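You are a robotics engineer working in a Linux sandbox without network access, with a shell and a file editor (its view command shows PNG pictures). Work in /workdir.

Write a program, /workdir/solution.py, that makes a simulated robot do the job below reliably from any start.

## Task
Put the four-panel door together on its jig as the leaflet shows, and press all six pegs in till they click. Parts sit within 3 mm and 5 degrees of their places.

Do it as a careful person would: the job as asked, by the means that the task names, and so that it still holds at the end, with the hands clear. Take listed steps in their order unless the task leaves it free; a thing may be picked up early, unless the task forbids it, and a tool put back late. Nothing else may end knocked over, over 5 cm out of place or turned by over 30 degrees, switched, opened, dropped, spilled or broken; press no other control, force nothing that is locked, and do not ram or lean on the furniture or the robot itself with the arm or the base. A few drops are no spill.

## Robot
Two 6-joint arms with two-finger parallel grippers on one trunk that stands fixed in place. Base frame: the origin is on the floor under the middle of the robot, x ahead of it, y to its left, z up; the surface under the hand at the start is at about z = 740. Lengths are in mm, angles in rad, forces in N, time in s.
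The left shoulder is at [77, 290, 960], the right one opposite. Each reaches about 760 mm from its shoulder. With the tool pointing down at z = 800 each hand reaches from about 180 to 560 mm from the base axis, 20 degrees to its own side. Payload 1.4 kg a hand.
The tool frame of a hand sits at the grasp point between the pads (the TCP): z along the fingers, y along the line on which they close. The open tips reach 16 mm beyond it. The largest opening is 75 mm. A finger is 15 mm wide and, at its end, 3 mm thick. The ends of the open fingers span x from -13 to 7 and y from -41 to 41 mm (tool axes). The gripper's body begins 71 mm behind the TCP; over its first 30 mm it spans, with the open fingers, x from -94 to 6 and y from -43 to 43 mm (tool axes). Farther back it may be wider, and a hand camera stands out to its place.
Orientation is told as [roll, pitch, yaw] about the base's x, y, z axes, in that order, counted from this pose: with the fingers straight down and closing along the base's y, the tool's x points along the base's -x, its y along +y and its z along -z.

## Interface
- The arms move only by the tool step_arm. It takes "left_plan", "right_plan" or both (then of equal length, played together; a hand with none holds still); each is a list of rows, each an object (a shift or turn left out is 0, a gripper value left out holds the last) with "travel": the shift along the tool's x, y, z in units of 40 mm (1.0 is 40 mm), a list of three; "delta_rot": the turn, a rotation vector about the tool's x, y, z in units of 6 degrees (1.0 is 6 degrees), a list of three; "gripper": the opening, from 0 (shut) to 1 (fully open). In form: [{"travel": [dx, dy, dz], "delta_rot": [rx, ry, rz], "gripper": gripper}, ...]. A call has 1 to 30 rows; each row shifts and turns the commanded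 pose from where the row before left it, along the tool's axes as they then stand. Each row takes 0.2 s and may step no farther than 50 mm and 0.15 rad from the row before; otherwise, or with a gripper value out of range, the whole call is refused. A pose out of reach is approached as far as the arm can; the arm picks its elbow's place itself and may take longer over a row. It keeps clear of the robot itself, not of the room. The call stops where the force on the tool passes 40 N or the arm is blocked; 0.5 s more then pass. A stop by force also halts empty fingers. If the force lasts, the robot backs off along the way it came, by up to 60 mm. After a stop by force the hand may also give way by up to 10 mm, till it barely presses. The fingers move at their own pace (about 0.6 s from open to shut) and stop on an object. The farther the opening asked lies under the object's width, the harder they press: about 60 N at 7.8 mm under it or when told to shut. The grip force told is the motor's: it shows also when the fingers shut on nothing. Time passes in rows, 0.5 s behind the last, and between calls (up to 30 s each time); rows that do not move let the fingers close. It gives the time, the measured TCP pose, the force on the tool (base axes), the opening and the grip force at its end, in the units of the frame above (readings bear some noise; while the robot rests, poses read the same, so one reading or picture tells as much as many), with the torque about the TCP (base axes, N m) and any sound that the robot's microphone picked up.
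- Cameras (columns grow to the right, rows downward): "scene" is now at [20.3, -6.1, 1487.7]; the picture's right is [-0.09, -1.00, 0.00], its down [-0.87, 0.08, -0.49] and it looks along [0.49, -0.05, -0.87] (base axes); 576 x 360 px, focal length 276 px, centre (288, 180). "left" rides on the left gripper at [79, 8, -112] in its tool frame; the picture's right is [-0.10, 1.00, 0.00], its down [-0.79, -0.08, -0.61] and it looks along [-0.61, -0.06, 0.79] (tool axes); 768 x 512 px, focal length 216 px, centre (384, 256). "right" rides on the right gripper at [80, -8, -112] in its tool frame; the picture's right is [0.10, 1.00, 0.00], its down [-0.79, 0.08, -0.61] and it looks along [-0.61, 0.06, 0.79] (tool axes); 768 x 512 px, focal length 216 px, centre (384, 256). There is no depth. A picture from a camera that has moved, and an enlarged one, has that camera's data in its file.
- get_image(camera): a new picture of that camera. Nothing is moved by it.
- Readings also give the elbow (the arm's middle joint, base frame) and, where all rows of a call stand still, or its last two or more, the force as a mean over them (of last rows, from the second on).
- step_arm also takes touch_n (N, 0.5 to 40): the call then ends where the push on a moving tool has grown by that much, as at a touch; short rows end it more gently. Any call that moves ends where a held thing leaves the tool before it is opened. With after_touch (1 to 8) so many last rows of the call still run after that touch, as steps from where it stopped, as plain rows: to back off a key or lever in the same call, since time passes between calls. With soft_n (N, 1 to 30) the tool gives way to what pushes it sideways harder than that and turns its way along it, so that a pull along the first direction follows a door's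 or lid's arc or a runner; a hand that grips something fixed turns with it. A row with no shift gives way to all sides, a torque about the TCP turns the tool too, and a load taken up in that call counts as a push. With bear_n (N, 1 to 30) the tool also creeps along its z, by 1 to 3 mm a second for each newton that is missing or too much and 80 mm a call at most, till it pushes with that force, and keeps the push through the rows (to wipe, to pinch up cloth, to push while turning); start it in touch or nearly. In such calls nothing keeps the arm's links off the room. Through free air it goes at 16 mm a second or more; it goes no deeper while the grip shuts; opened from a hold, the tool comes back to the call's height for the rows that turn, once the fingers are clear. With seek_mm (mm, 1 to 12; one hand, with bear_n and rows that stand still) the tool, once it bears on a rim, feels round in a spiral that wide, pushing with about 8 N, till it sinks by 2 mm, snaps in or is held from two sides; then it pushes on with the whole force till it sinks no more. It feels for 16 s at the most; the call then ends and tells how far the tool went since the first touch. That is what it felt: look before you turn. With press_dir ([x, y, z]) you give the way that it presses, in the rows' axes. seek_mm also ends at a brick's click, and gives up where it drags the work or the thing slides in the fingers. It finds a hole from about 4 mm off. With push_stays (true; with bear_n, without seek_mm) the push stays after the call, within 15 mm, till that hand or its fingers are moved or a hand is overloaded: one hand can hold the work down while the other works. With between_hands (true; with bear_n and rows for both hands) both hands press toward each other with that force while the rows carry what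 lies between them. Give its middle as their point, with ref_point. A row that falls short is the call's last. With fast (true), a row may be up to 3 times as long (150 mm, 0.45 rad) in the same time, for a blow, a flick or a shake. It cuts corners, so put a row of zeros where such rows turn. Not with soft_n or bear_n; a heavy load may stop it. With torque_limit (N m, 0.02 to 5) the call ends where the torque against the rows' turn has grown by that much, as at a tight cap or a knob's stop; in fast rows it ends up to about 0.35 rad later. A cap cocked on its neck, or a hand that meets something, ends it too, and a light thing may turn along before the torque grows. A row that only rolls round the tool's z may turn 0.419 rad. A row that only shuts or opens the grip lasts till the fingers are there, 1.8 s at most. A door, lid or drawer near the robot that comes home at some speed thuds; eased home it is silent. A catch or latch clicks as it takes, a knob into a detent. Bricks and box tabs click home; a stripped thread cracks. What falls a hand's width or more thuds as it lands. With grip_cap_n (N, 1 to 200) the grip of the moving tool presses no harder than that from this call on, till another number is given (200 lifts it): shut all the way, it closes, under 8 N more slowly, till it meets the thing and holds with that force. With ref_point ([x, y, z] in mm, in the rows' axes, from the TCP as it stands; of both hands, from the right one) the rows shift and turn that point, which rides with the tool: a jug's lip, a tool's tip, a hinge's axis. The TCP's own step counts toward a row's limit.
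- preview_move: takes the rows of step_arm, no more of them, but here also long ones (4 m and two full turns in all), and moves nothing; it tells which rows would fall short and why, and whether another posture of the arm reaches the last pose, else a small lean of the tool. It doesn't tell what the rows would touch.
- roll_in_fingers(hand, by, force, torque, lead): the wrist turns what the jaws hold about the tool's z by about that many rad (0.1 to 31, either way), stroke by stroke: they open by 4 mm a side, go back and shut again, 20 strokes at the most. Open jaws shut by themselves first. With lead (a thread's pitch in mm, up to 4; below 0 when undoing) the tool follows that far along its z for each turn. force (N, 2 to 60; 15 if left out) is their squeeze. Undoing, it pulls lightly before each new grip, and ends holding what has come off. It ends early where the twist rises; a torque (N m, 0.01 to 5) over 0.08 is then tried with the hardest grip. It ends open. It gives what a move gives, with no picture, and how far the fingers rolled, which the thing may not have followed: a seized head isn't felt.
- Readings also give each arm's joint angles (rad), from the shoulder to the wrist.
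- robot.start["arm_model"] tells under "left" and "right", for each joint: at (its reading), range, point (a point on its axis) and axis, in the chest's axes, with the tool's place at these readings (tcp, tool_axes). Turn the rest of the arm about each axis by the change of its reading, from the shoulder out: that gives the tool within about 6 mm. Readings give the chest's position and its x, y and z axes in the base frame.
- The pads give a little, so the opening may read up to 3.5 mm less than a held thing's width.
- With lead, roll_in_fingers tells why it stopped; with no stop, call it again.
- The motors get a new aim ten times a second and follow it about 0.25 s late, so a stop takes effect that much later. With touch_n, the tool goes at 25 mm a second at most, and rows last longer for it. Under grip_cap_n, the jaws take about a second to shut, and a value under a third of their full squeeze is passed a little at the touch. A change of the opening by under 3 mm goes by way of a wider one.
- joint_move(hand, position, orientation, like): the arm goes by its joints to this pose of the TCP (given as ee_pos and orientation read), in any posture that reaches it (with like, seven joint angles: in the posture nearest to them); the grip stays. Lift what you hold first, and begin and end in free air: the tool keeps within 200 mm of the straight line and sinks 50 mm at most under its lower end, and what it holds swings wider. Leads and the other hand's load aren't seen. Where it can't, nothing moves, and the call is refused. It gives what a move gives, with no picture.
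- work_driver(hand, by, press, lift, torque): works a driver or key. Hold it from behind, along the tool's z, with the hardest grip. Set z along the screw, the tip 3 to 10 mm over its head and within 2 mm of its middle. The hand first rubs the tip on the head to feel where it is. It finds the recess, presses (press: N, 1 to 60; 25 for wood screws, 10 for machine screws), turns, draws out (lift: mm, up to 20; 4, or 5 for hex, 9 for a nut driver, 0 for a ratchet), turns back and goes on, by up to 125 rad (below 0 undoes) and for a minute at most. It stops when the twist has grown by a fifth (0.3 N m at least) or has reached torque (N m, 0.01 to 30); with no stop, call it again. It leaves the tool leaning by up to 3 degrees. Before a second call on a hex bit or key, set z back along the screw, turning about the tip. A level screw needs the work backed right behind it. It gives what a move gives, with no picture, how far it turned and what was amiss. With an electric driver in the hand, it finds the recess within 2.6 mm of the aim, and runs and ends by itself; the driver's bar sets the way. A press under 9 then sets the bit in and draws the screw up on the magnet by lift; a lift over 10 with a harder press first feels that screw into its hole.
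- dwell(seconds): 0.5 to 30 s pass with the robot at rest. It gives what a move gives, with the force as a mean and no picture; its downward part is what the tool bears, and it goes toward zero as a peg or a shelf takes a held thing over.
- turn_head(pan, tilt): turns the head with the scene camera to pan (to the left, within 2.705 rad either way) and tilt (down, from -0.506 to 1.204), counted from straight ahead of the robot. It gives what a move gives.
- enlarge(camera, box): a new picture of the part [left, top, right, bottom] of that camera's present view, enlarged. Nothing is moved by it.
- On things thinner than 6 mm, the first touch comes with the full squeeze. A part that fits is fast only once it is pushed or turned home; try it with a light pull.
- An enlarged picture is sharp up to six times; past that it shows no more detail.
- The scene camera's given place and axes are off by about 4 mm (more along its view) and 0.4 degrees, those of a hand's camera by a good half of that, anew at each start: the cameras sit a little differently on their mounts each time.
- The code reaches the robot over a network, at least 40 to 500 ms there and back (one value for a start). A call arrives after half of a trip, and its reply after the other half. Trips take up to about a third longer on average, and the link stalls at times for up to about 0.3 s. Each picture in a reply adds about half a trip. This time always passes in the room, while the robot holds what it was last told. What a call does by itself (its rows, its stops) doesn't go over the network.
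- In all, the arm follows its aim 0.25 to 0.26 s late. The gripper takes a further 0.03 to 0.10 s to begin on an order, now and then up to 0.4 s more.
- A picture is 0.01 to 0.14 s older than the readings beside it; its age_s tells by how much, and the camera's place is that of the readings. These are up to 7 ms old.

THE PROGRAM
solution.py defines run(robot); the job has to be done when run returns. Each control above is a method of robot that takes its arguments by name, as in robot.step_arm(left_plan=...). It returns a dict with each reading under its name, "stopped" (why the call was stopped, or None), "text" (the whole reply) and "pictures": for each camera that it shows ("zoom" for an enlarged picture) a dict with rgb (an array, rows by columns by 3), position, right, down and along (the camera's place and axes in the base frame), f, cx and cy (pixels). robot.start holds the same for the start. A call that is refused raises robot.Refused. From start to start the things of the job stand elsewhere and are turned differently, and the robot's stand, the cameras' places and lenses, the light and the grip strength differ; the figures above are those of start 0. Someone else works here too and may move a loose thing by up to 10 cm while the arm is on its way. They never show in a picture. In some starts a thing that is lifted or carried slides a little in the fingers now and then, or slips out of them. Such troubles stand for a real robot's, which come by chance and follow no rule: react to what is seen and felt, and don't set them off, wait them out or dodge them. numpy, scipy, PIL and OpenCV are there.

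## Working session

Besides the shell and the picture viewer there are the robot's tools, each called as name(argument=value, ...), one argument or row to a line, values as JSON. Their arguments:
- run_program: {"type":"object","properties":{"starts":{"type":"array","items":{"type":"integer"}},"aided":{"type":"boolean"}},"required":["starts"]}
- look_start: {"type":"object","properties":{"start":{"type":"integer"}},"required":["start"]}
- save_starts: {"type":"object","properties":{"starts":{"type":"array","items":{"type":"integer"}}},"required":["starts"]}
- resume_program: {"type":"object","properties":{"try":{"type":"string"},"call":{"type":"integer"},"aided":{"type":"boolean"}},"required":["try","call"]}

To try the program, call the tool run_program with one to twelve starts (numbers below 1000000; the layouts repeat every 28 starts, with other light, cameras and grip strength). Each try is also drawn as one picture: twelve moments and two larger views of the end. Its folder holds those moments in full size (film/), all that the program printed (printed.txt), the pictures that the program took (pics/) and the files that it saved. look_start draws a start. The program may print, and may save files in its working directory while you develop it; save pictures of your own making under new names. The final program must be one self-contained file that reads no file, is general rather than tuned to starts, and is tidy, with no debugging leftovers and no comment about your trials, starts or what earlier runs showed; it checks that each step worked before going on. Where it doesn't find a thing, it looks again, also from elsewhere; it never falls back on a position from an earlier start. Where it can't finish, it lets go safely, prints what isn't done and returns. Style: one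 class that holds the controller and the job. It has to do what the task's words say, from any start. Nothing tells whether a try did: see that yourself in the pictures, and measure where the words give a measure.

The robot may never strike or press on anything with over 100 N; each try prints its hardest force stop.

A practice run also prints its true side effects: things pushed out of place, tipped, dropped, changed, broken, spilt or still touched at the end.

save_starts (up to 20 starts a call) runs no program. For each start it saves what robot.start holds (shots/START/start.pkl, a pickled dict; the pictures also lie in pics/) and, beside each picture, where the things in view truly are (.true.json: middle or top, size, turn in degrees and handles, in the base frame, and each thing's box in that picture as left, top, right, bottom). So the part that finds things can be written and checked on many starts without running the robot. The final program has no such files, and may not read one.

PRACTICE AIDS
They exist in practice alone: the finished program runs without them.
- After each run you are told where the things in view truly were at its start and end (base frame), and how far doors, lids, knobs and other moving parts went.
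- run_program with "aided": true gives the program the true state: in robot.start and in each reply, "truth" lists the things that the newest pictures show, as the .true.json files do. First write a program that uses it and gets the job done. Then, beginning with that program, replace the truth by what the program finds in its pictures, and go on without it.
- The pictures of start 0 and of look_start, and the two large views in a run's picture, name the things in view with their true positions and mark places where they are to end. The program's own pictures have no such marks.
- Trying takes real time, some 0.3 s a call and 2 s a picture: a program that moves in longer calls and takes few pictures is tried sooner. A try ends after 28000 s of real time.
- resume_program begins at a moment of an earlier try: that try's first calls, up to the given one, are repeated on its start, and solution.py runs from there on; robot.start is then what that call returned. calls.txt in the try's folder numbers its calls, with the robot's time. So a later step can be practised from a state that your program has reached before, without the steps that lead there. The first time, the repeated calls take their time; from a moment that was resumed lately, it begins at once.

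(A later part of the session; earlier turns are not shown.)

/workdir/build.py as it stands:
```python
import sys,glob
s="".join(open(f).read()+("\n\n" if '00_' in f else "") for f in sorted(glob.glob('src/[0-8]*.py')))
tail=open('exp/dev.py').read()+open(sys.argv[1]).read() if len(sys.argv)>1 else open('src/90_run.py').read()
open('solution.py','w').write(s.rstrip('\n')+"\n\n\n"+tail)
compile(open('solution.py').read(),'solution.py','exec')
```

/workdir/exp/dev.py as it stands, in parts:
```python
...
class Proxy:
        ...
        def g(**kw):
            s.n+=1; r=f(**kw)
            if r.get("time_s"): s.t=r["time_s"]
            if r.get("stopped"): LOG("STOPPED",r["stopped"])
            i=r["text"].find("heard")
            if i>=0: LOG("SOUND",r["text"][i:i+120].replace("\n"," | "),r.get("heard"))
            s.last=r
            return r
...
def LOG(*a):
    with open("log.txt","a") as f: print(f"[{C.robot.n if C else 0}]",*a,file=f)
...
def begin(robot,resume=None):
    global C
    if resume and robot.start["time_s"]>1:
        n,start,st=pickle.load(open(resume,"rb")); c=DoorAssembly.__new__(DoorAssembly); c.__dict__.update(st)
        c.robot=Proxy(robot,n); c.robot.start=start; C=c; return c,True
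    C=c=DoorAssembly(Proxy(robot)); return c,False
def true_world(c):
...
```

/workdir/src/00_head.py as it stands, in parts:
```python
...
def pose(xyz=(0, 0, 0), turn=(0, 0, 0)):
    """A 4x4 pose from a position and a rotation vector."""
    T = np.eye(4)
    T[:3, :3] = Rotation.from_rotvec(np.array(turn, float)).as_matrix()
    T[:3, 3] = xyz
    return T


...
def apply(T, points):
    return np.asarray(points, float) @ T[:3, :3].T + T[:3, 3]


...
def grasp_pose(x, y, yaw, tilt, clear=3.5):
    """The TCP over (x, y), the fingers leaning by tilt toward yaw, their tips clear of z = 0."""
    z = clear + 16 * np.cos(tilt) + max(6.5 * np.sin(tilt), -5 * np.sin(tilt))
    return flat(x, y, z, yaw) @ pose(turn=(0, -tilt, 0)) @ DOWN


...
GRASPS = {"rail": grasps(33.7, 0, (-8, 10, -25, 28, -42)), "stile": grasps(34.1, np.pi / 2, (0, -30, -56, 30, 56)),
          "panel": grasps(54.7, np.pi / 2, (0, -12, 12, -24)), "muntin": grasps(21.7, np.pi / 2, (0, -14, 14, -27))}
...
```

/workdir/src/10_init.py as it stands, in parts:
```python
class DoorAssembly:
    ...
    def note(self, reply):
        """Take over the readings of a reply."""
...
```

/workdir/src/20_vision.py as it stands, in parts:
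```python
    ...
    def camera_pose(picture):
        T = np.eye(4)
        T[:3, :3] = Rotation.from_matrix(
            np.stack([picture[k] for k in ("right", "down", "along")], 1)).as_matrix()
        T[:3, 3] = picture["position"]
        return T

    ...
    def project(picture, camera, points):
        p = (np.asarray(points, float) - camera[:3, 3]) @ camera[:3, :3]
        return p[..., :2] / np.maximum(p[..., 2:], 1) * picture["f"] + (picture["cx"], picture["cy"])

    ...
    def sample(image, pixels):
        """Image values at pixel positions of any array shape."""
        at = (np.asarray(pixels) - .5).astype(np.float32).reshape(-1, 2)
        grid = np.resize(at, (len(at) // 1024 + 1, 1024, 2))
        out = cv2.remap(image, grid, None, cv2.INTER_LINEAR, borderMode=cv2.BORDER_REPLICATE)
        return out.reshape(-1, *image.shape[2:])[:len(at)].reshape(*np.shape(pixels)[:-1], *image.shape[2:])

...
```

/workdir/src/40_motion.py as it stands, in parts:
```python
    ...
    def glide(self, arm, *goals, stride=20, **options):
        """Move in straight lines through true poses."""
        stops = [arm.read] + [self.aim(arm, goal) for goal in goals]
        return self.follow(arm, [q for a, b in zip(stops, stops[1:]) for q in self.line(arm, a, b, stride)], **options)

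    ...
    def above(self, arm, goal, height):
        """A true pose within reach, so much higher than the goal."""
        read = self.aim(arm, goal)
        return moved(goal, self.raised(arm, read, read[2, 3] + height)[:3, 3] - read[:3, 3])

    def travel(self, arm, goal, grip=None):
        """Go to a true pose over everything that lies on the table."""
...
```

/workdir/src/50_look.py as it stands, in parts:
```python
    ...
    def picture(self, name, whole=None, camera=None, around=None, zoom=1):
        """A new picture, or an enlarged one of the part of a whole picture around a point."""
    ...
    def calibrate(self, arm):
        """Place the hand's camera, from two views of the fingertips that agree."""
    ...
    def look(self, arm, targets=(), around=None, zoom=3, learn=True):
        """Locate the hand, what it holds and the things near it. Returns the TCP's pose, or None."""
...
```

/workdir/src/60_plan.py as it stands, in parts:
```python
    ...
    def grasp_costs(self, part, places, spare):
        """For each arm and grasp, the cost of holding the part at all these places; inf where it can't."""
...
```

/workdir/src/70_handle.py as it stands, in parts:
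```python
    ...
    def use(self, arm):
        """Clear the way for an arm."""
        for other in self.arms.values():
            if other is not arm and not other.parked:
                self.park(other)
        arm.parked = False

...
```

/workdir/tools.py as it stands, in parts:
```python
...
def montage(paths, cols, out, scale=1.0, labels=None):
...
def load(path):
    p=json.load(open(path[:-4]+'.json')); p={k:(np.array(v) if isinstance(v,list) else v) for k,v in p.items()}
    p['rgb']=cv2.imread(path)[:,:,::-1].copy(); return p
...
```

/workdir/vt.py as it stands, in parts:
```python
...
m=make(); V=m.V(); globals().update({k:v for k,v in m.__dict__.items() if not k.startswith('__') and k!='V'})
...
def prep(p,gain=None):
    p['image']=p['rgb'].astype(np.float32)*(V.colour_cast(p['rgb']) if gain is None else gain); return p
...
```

View /workdir/tmp/m.png

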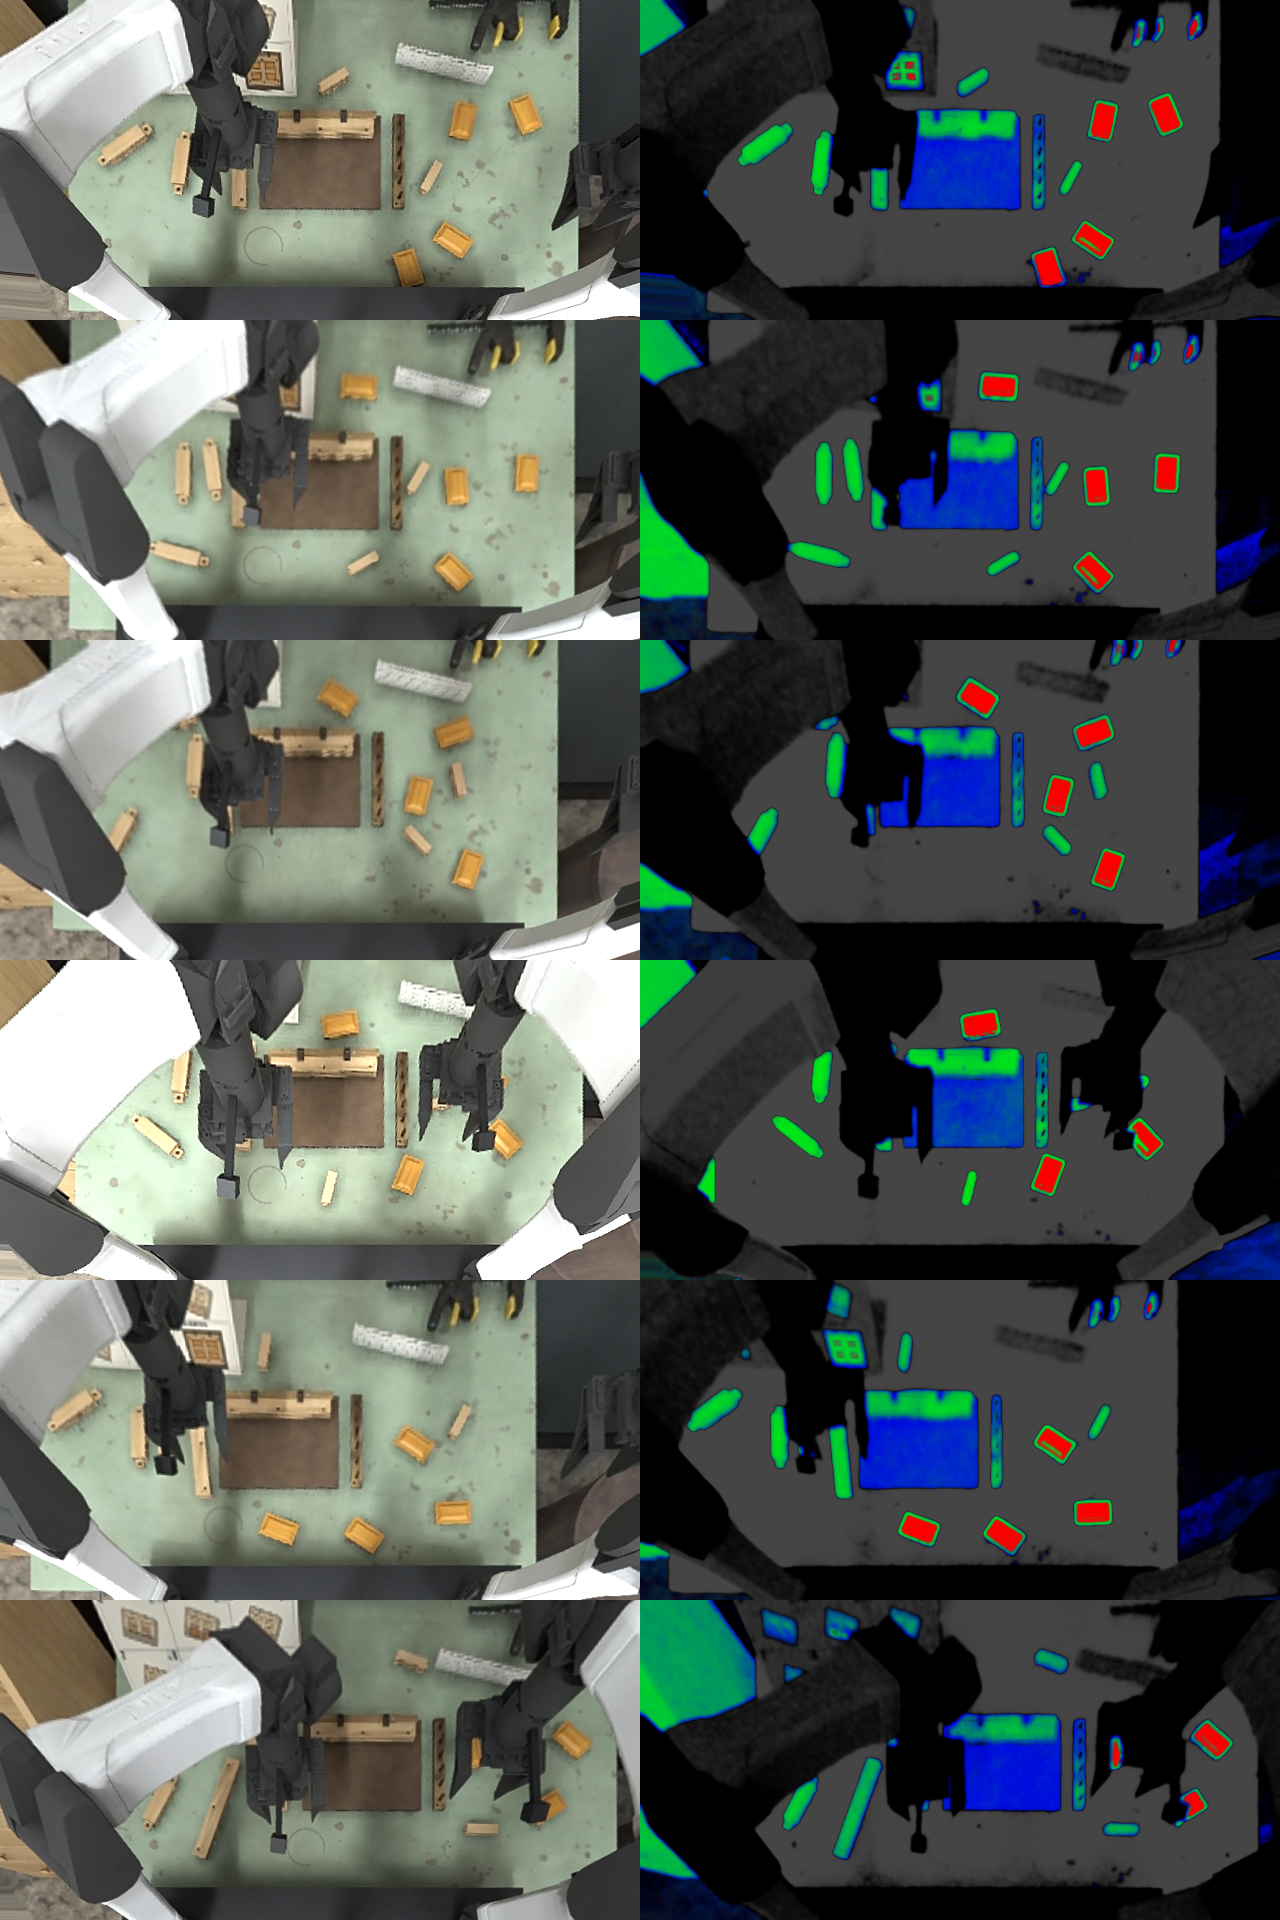

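```bash
cd /workdir && cat > exp/e18.py <<'E'
def run(robot):
    c,res=begin(robot); true_world(c)
    for b in c.arms.values(): c.calibrate(b)
    c.note(c.robot.turn_head(pan=0,tilt=1.0))
    whole=c.picture("scene"); cam=c.camera_pose(whole)
    tiles=[c.picture("scene",whole,cam,(x,y,740),3) for x,ys in((640,(-480,0,480)),(310,(-440,0,440))) for y in ys]
    zs=[c.picture("scene",whole,cam,t.pose[:3,3]+(0,0,9),6) for t in c.things if t.kind in("stile",)]
    strip=lambda p:{k:v for k,v in p.items() if k!='image'}
    pickle.dump(([strip(p) for p in [whole]+tiles+zs],c.gains,c.things),open("survey.pkl","wb"))
    out=[]
    for k,t in enumerate([t for t in c.things if t.kind=="rail"]):
        cost=c.grasp_costs(t,[t.pose],20)
        if not np.isfinite(cost.min()): continue
        i,w=np.unravel_index(cost.argmin(),cost.shape); a=list(c.arms.values())[i]; g=GRASPS["rail"].poses[w]
        s=np.sign(-g[0,0]); c.use(a)
        if not a.looks: c.travel(a,c.jig.pose@grasp_pose(-110,-90*a.side,0,.4,100)); c.look(a)
        c.travel(a,c.above(a,t.pose@g,65),grip=54); c.look(a,[t])
        for x,z in((-45,22),):
            G=g.copy(); G[0,3]=s*x
            try: c.glide(a,c.above(a,t.pose@G,z))
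            except Setback as e: LOG(e); continue
            tool=c.look(a,[t])
            if tool is None: continue
            w_=c.picture(a.name); p=c.picture(a.name,w_,tool@a.mount,apply(t.pose,(-s*55,0,9)),5)
            out.append((strip(p),c.gains[a.name],tool@a.mount,t.pose.copy(),s,t.groove))
    pickle.dump(out,open("ends.pkl","wb"))
DUMP=False
E
python3 build.py exp/e18.py
```

```text
(no output)
```

run_program(
  starts=[28,33,39,42,47,55,35,49],
)

```text
start 28: the program ran to its end; ended at 53 s after 39 calls; force stops 0; side effects: none; picture: runs/030_start28/film.png
truly, at the start (base frame, mm): end rail middle [548.0, 275.0, 749.0], turned -92.0 degrees; lock rail middle [536.0, 481.0, 749.0], turned 36.0 degrees; end rail middle [492.0, 341.0, 749.0], turned -97.0 degrees; short muntin middle [692.0, -32.0, 749.0], turned 122.0 degrees; raised panel middle [233.0, -219.0, 749.0], turned 17.0 degrees; raised panel middle [598.0, -354.0, 749.0], turned -12.0 degrees; short muntin middle [457.0, -273.0, 749.0], turned -28.0 degrees; raised panel middle [303.0, -329.0, 749.0], turned 56.0 degrees; raised panel middle [614.0, -509.0, 749.0], turned 23.0 degrees; loose door stile middle [511.0, 199.0, 749.0], turned 180.0 degrees; walnut peg middle [406.0, -194.0, 761.0], turned -90.0 degrees; walnut peg middle [442.0, -194.0, 761.0], turned -90.0 degrees; walnut peg middle [478.0, -194.0, 761.0], turned -90.0 degrees; walnut peg middle [514.0, -194.0, 761.0], turned -90.0 degrees; door jig middle [497.0, 0.0, 756.0], turned -90.0 degrees
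truly, at the end (base frame, mm): end rail middle [548.0, 275.0, 749.0], turned -92.0 degrees; lock rail middle [536.0, 481.0, 749.0], turned 36.0 degrees; end rail middle [492.0, 341.0, 749.0], turned -97.0 degrees; short muntin middle [692.0, -32.0, 749.0], turned 122.0 degrees; raised panel middle [233.0, -219.0, 749.0], turned 17.0 degrees; raised panel middle [598.0, -354.0, 749.0], turned -12.0 degrees; short muntin middle [457.0, -273.0, 749.0], turned -28.0 degrees; raised panel middle [303.0, -329.0, 749.0], turned 56.0 degrees; raised panel middle [614.0, -509.0, 749.0], turned 23.0 degrees; loose door stile middle [511.0, 199.0, 749.0], turned 180.0 degrees; walnut peg middle [406.0, -194.0, 761.0], turned -90.0 degrees; walnut peg middle [442.0, -194.0, 761.0], turned -90.0 degrees; walnut peg middle [514.0, -194.0, 761.0], turned -90.0 degrees; walnut peg middle [550.0, -194.0, 761.0], turned -90.0 degrees; walnut peg middle [586.0, -194.0, 761.0], turned -90.0 degrees; door leaflet middle [761.0, 267.0, 873.0], turned -91.0 degrees
truly, parts that move: right pull-out support slides from 0 (shut) to 260 (open) mm: 0 at the start, 0 to 0 on the way, 0 at the end

start 33: the program ran to its end; ended at 48 s after 39 calls; force stops 0; side effects: none; picture: runs/030_start33/film.png
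truly, at the start (base frame, mm): end rail middle [526.0, 265.0, 749.0], turned 97.0 degrees; lock rail middle [314.0, 350.0, 749.0], turned -14.0 degrees; end rail middle [516.0, 338.0, 749.0], turned -91.0 degrees; short muntin middle [507.0, -246.0, 749.0], turned -30.0 degrees; raised panel middle [489.0, -344.0, 749.0], turned 4.0 degrees; raised panel middle [274.0, -337.0, 749.0], turned -135.0 degrees; short muntin middle [293.0, -110.0, 749.0], turned -60.0 degrees; raised panel middle [523.0, -521.0, 749.0], turned -4.0 degrees; raised panel middle [738.0, -99.0, 749.0], turned 86.0 degrees; loose door stile middle [511.0, 199.0, 749.0], turned 180.0 degrees; walnut peg middle [406.0, -194.0, 761.0], turned -90.0 degrees; walnut peg middle [442.0, -194.0, 761.0], turned -90.0 degrees; walnut peg middle [478.0, -194.0, 761.0], turned -90.0 degrees; walnut peg middle [514.0, -194.0, 761.0], turned -90.0 degrees; walnut peg middle [550.0, -194.0, 761.0], turned -90.0 degrees; door jig middle [497.0, 0.0, 756.0], turned -90.0 degrees
truly, at the end (base frame, mm): end rail middle [526.0, 265.0, 749.0], turned 97.0 degrees; lock rail middle [314.0, 350.0, 749.0], turned -14.0 degrees; end rail middle [516.0, 338.0, 749.0], turned -91.0 degrees; short muntin middle [507.0, -246.0, 749.0], turned -30.0 degrees; raised panel middle [489.0, -344.0, 749.0], turned 4.0 degrees; raised panel middle [274.0, -337.0, 749.0], turned -135.0 degrees; short muntin middle [293.0, -110.0, 749.0], turned -60.0 degrees; raised panel middle [523.0, -521.0, 749.0], turned -4.0 degrees; raised panel middle [738.0, -99.0, 749.0], turned 86.0 degrees; loose door stile middle [511.0, 199.0, 749.0], turned 180.0 degrees; walnut peg middle [406.0, -194.0, 761.0], turned -90.0 degrees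; walnut peg middle [442.0, -194.0, 761.0], turned -90.0 degrees; walnut peg middle [478.0, -194.0, 761.0], turned -90.0 degrees; door leaflet middle [772.0, 218.0, 873.0], turned -94.0 degrees; door jig middle [497.0, 0.0, 756.0], turned -90.0 degrees

start 39: the program ran to its end; ended at 42 s after 33 calls; force stops 0; side effects: none; picture: runs/030_start39/film.png
truly, at the start (base frame, mm): end rail middle [581.0, 312.0, 749.0], turned -94.0 degrees; lock rail middle [406.0, 501.0, 749.0], turned 61.0 degrees; end rail middle [697.0, 386.0, 749.0], turned -180.0 degrees; short muntin middle [394.0, -241.0, 749.0], turned 43.0 degrees; raised panel middle [506.0, -244.0, 749.0], turned -14.0 degrees; raised panel middle [750.0, -45.0, 749.0], turned -122.0 degrees; short muntin middle [542.0, -343.0, 749.0], turned -168.0 degrees; raised panel middle [322.0, -370.0, 749.0], turned 160.0 degrees; raised panel middle [663.0, -333.0, 749.0], turned -70.0 degrees; loose door stile middle [540.0, 242.0, 749.0], turned -177.0 degrees; walnut peg middle [456.0, -144.0, 761.0], turned -90.0 degrees; walnut peg middle [492.0, -144.0, 761.0], turned -90.0 degrees; walnut peg middle [528.0, -144.0, 761.0], turned -90.0 degrees; walnut peg middle [564.0, -144.0, 761.0], turned -90.0 degrees; walnut peg middle [600.0, -144.0, 761.0], turned -90.0 degrees; walnut peg middle [636.0, -144.0, 761.0], turned -90.0 degrees
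truly, at the end (base frame, mm): end rail middle [581.0, 312.0, 749.0], turned -94.0 degrees; lock rail middle [406.0, 501.0, 749.0], turned 61.0 degrees; end rail middle [697.0, 386.0, 749.0], turned -180.0 degrees; short muntin middle [394.0, -241.0, 749.0], turned 43.0 degrees; raised panel middle [506.0, -244.0, 749.0], turned -14.0 degrees; raised panel middle [750.0, -45.0, 749.0], turned -122.0 degrees; short muntin middle [542.0, -343.0, 749.0], turned -168.0 degrees; raised panel middle [322.0, -370.0, 749.0], turned 160.0 degrees; raised panel middle [663.0, -333.0, 749.0], turned -70.0 degrees; loose door stile middle [540.0, 242.0, 749.0], turned -177.0 degrees; walnut peg middle [456.0, -144.0, 761.0], turned -90.0 degrees; walnut peg middle [492.0, -144.0, 761.0], turned -90.0 degrees; walnut peg middle [528.0, -144.0, 761.0], turned -90.0 degrees; walnut peg middle [564.0, -144.0, 761.0], turned -90.0 degrees; right pull-out support middle [649.0, 762.0, 686.0], slid to 0.0 (shut 0.0, open 260.0)
truly, parts that move: right pull-out support slides from 0 (shut) to 260 (open) mm: 0 at the start, 0 to 0 on the way, 0 at the end

start 42: the program ran to its end; ended at 65 s after 45 calls; force stops 0; side effects: none; picture: runs/030_start42/film.png
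truly, at the start (base frame, mm): end rail middle [559.0, 260.0, 749.0], turned -97.0 degrees; lock rail middle [457.0, 414.0, 749.0], turned -38.0 degrees; end rail middle [619.0, 353.0, 749.0], turned -97.0 degrees; short muntin middle [327.0, -14.0, 749.0], turned 166.0 degrees; raised panel middle [361.0, -210.0, 749.0], turned 159.0 degrees; raised panel middle [734.0, -41.0, 749.0], turned -80.0 degrees; short muntin middle [537.0, -289.0, 749.0], turned -75.0 degrees; raised panel middle [593.0, -407.0, 749.0], turned 61.0 degrees; raised panel middle [449.0, -444.0, 749.0], turned -137.0 degrees; loose door stile middle [555.0, 192.0, 749.0], turned 177.0 degrees; walnut peg middle [456.0, -194.0, 761.0], turned -90.0 degrees; walnut peg middle [492.0, -194.0, 761.0], turned -90.0 degrees; walnut peg middle [528.0, -194.0, 761.0], turned -90.0 degrees; walnut peg middle [564.0, -194.0, 761.0], turned -90.0 degrees; door jig middle [547.0, 0.0, 756.0], turned -90.0 degrees
truly, at the end (base frame, mm): end rail middle [559.0, 260.0, 749.0], turned -97.0 degrees; lock rail middle [457.0, 414.0, 749.0], turned -38.0 degrees; end rail middle [619.0, 353.0, 749.0], turned -97.0 degrees; short muntin middle [327.0, -14.0, 749.0], turned 166.0 degrees; raised panel middle [361.0, -210.0, 749.0], turned 159.0 degrees; raised panel middle [734.0, -41.0, 749.0], turned -80.0 degrees; short muntin middle [537.0, -289.0, 749.0], turned -75.0 degrees; raised panel middle [593.0, -407.0, 749.0], turned 61.0 degrees; raised panel middle [449.0, -444.0, 749.0], turned -137.0 degrees; loose door stile middle [555.0, 192.0, 749.0], turned 177.0 degrees; walnut peg middle [456.0, -194.0, 761.0], turned -90.0 degrees; walnut peg middle [492.0, -194.0, 761.0], turned -90.0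 degrees; door leaflet middle [848.0, 269.0, 873.0], turned -92.0 degrees; door jig middle [547.0, 0.0, 756.0], turned -90.0 degrees
truly, parts that move: right pull-out support slides from 0 (shut) to 260 (open) mm: 0 at the start, 0 to 0 on the way, 0 at the end

start 47: the program ran to its end; ended at 51 s after 35 calls; force stops 0; side effects: none; picture: runs/030_start47/film.png
truly, at the start (base frame, mm): end rail middle [519.0, 377.0, 749.0], turned -92.0 degrees; lock rail middle [575.0, 608.0, 749.0], turned 37.0 degrees; end rail middle [507.0, 446.0, 749.0], turned -90.0 degrees; short muntin middle [543.0, -350.0, 749.0], turned 153.0 degrees; raised panel middle [491.0, -239.0, 749.0], turned 56.0 degrees; raised panel middle [279.0, 100.0, 749.0], turned 69.0 degrees; short muntin middle [718.0, 133.0, 749.0], turned -9.0 degrees; raised panel middle [263.0, -113.0, 749.0], turned 56.0 degrees; raised panel middle [319.0, -335.0, 749.0], turned -88.0 degrees; loose door stile middle [488.0, 297.0, 749.0], turned -175.0 degrees; walnut peg middle [406.0, -94.0, 761.0], turned -90.0 degrees; walnut peg middle [442.0, -94.0, 761.0], turned -90.0 degrees; walnut peg middle [478.0, -94.0, 761.0], turned -90.0 degrees; walnut peg middle [514.0, -94.0, 761.0], turned -90.0 degrees; walnut peg middle [550.0, -94.0, 761.0], turned -90.0 degrees; walnut peg middle [586.0, -94.0, 761.0], turned -90.0 degrees
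truly, at the end (base frame, mm): end rail middle [519.0, 377.0, 749.0], turned -92.0 degrees; lock rail middle [575.0, 608.0, 749.0], turned 37.0 degrees; end rail middle [507.0, 446.0, 749.0], turned -90.0 degrees; short muntin middle [543.0, -350.0, 749.0], turned 153.0 degrees; raised panel middle [491.0, -239.0, 749.0], turned 56.0 degrees; raised panel middle [279.0, 100.0, 749.0], turned 69.0 degrees; short muntin middle [718.0, 133.0, 749.0], turned -9.0 degrees; raised panel middle [263.0, -113.0, 749.0], turned 56.0 degrees; raised panel middle [319.0, -335.0, 749.0], turned -88.0 degrees; loose door stile middle [488.0, 297.0, 749.0], turned -175.0 degrees; walnut peg middle [406.0, -94.0, 761.0], turned -90.0 degrees; walnut peg middle [442.0, -94.0, 761.0], turned -90.0 degrees; walnut peg middle [478.0, -94.0, 761.0], turned -90.0 degrees; walnut peg middle [514.0, -94.0, 761.0], turned -90.0 degrees; door leaflet middle [774.0, 396.0, 873.0], turned -94.0 degrees; door jig middle [497.0, 100.0, 756.0], turned -90.0 degrees

start 55: the program ran to its end; ended at 52 s after 43 calls; force stops 0; side effects: none; picture: runs/030_start55/film.png
truly, at the start (base frame, mm): end rail middle [504.0, 170.0, 749.0], turned -92.0 degrees; lock rail middle [457.0, 103.0, 749.0], turned -87.0 degrees; end rail middle [400.0, 410.0, 749.0], turned -118.0 degrees; short muntin middle [332.0, -399.0, 749.0], turned 88.0 degrees; raised panel middle [529.0, -370.0, 749.0], turned 12.0 degrees; raised panel middle [613.0, -484.0, 749.0], turned 155.0 degrees; short muntin middle [757.0, -223.0, 749.0], turned -111.0 degrees; raised panel middle [388.0, -564.0, 749.0], turned 122.0 degrees; raised panel middle [558.0, -628.0, 749.0], turned -133.0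 degrees; loose door stile middle [383.0, 265.0, 749.0], turned -20.0 degrees; walnut peg middle [406.0, -294.0, 761.0], turned -90.0 degrees; walnut peg middle [442.0, -294.0, 761.0], turned -90.0 degrees; walnut peg middle [478.0, -294.0, 761.0], turned -90.0 degrees; walnut peg middle [514.0, -294.0, 761.0], turned -90.0 degrees; walnut peg middle [550.0, -294.0, 761.0], turned -90.0 degrees; walnut peg middle [586.0, -294.0, 761.0], turned -90.0 degrees
truly, at the end (base frame, mm): end rail middle [504.0, 170.0, 749.0], turned -92.0 degrees; lock rail middle [457.0, 103.0, 749.0], turned -87.0 degrees; end rail middle [400.0, 410.0, 749.0], turned -118.0 degrees; short muntin middle [332.0, -399.0, 749.0], turned 88.0 degrees; raised panel middle [529.0, -370.0, 749.0], turned 12.0 degrees; raised panel middle [613.0, -484.0, 749.0], turned 155.0 degrees; short muntin middle [757.0, -223.0, 749.0], turned -111.0 degrees; raised panel middle [388.0, -564.0, 749.0], turned 122.0 degrees; raised panel middle [558.0, -628.0, 749.0], turned -133.0 degrees; loose door stile middle [383.0, 265.0, 749.0], turned -20.0 degrees; walnut peg middle [406.0, -294.0, 761.0], turned -90.0 degrees; walnut peg middle [442.0, -294.0, 761.0], turned -90.0 degrees; walnut peg middle [478.0, -294.0, 761.0], turned -90.0 degrees; walnut peg middle [514.0, -294.0, 761.0], turned -90.0 degrees; walnut peg middle [550.0, -294.0, 761.0], turned -90.0 degrees; right pull-out support middle [599.0, 612.0, 686.0], slid to 0.0 (shut 0.0, open 260.0)
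truly, parts that move: right pull-out support slides from 0 (shut) to 260 (open) mm: 0 at the start, 0 to 0 on the way, 0 at the end

start 35: the program ran to its end; ended at 53 s after 39 calls; force stops 0; side effects: none; picture: runs/030_start35/film.png
truly, at the start (base frame, mm): end rail middle [523.0, 260.0, 749.0], turned -88.0 degrees; lock rail middle [520.0, 461.0, 749.0], turned 98.0 degrees; end rail middle [461.0, 357.0, 749.0], turned 100.0 degrees; short muntin middle [431.0, -432.0, 749.0], turned 157.0 degrees; raised panel middle [232.0, -228.0, 749.0], turned 7.0 degrees; raised panel middle [319.0, -348.0, 749.0], turned -174.0 degrees; short muntin middle [680.0, -11.0, 749.0], turned 80.0 degrees; raised panel middle [452.0, -311.0, 749.0], turned 108.0 degrees; raised panel middle [586.0, -437.0, 749.0], turned -116.0 degrees; loose door stile middle [494.0, 192.0, 749.0], turned -177.0 degrees; walnut peg middle [406.0, -194.0, 761.0], turned -90.0 degrees; walnut peg middle [442.0, -194.0, 761.0], turned -90.0 degrees; walnut peg middle [478.0, -194.0, 761.0], turned -90.0 degrees; walnut peg middle [514.0, -194.0, 761.0], turned -90.0 degrees; walnut peg middle [550.0, -194.0, 761.0], turned -90.0 degrees; walnut peg middle [586.0, -194.0, 761.0], turned -90.0 degrees
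truly, at the end (base frame, mm): end rail middle [523.0, 260.0, 749.0], turned -88.0 degrees; lock rail middle [520.0, 461.0, 749.0], turned 98.0 degrees; end rail middle [461.0, 357.0, 749.0], turned 100.0 degrees; short muntin middle [431.0, -432.0, 749.0], turned 157.0 degrees; raised panel middle [232.0, -228.0, 749.0], turned 7.0 degrees; raised panel middle [319.0, -348.0, 749.0], turned -174.0 degrees; short muntin middle [680.0, -11.0, 749.0], turned 80.0 degrees; raised panel middle [452.0, -311.0, 749.0], turned 108.0 degrees; raised panel middle [586.0, -437.0, 749.0], turned -116.0 degrees; loose door stile middle [494.0, 192.0, 749.0], turned -177.0 degrees; walnut peg middle [406.0, -194.0, 761.0], turned -90.0 degrees; walnut peg middle [442.0, -194.0, 761.0], turned -90.0 degrees; door leaflet middle [774.0, 354.0, 873.0], turned -92.0 degrees; door jig middle [497.0, 0.0, 756.0], turned -90.0 degrees

start 49: the program ran to its end; ended at 43 s after 39 calls; force stops 0; side effects: none; picture: runs/030_start49/film.png
truly, at the start (base frame, mm): end rail middle [550.0, 161.0, 749.0], turned -95.0 degrees; lock rail middle [555.0, 317.0, 749.0], turned -61.0 degrees; end rail middle [505.0, 231.0, 749.0], turned -90.0 degrees; short muntin middle [270.0, -293.0, 749.0], turned 91.0 degrees; raised panel middle [469.0, -387.0, 749.0], turned -159.0 degrees; raised panel middle [433.0, -652.0, 749.0], turned 145.0 degrees; short muntin middle [593.0, -383.0, 749.0], turned 88.0 degrees; raised panel middle [424.0, -540.0, 749.0], turned 15.0 degrees; raised panel middle [598.0, -517.0, 749.0], turned 172.0 degrees; loose door stile middle [511.0, 99.0, 749.0], turned 180.0 degrees; walnut peg middle [406.0, -294.0, 761.0], turned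 -90.0 degrees; walnut peg middle [442.0, -294.0, 761.0], turned -90.0 degrees; walnut peg middle [478.0, -294.0, 761.0], turned -90.0 degrees; walnut peg middle [514.0, -294.0, 761.0], turned -90.0 degrees; walnut peg middle [550.0, -294.0, 761.0], turned -90.0 degrees; walnut peg middle [586.0, -294.0, 761.0], turned -90.0 degrees
truly, at the end (base frame, mm): end rail middle [550.0, 161.0, 749.0], turned -95.0 degrees; lock rail middle [555.0, 317.0, 749.0], turned -61.0 degrees; end rail middle [505.0, 231.0, 749.0], turned -90.0 degrees; short muntin middle [270.0, -293.0, 749.0], turned 91.0 degrees; raised panel middle [469.0, -387.0, 749.0], turned -159.0 degrees; raised panel middle [433.0, -652.0, 749.0], turned 145.0 degrees; short muntin middle [593.0, -383.0, 749.0], turned 88.0 degrees; raised panel middle [424.0, -540.0, 749.0], turned 15.0 degrees; raised panel middle [598.0, -517.0, 749.0], turned 172.0 degrees; loose door stile middle [511.0, 99.0, 749.0], turned 180.0 degrees; door jig middle [496.0, -100.0, 756.0], turned -90.0 degrees; door leaflet middle [797.0, 115.0, 873.0], turned -92.0 degrees
```

```bash
cd /workdir && grep -h -E "eyes|FAIL|STOP" runs/030_start*/log.txt | cut -c1-150 | head -30; cat > t19.py <<'E'
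from vt import *
ims=[];lab=[]
for f in sorted(glob.glob('runs/030_start*/ends.pkl')):
    for p,g,cam,T,s,gr in pickle.load(open(f,'rb')):
        prep(p,g)
        ys,zs=np.arange(26,-26,-.2)*s,np.arange(26,-8,-.2)
        G=np.stack(np.broadcast_arrays(-s*54.6,ys[None],zs[:,None]),-1)
        im=V.sample(p['image'],V.project(p,cam,apply(T,G)))
        ims.append(np.clip(im[...,::-1]*1.3,0,255).astype(np.uint8)); lab.append(f[14:16]+(' lock' if gr==0 else ' L' if s>0 else ' R'))
montage(ims,6,'tmp/m.png',1,lab)
E
python3 t19.py
```

```text
[4] eyes 1 [[-0.3 -2.8  5.4]
[9] eyes 1 [[ 1.7 -2.5 -3.7]
[4] eyes 1 [[-0.9  3.4  0.7]
[9] eyes 1 [[0.5 0.7 0.8]
[4] eyes 1 [[ 1.9 -0.7 -2.6]
[9] eyes 1 [[-0.  -0.3  3.3]
[4] eyes 1 [[-3.3 -1.3  1.6]
[9] eyes 1 [[ 0.7 -0.3 -0.9]
[4] eyes 1 [[-1.8 -1.1  3.3]
[15] eyes 4 [[0.8 3.6 4.6]
[4] eyes 1 [[ 2.2 -0.4 -2.4]
[11] eyes 2 [[ 0.7 -1.  -3.4]
[4] eyes 1 [[ 0.7 -1.2 -2.8]
[9] eyes 1 [[-0.7  1.  -0.3]
[6] eyes 2 [[ 2.   2.  -1.7]
[13] eyes 2 [[ 2.7  0.4 -1.2]
```

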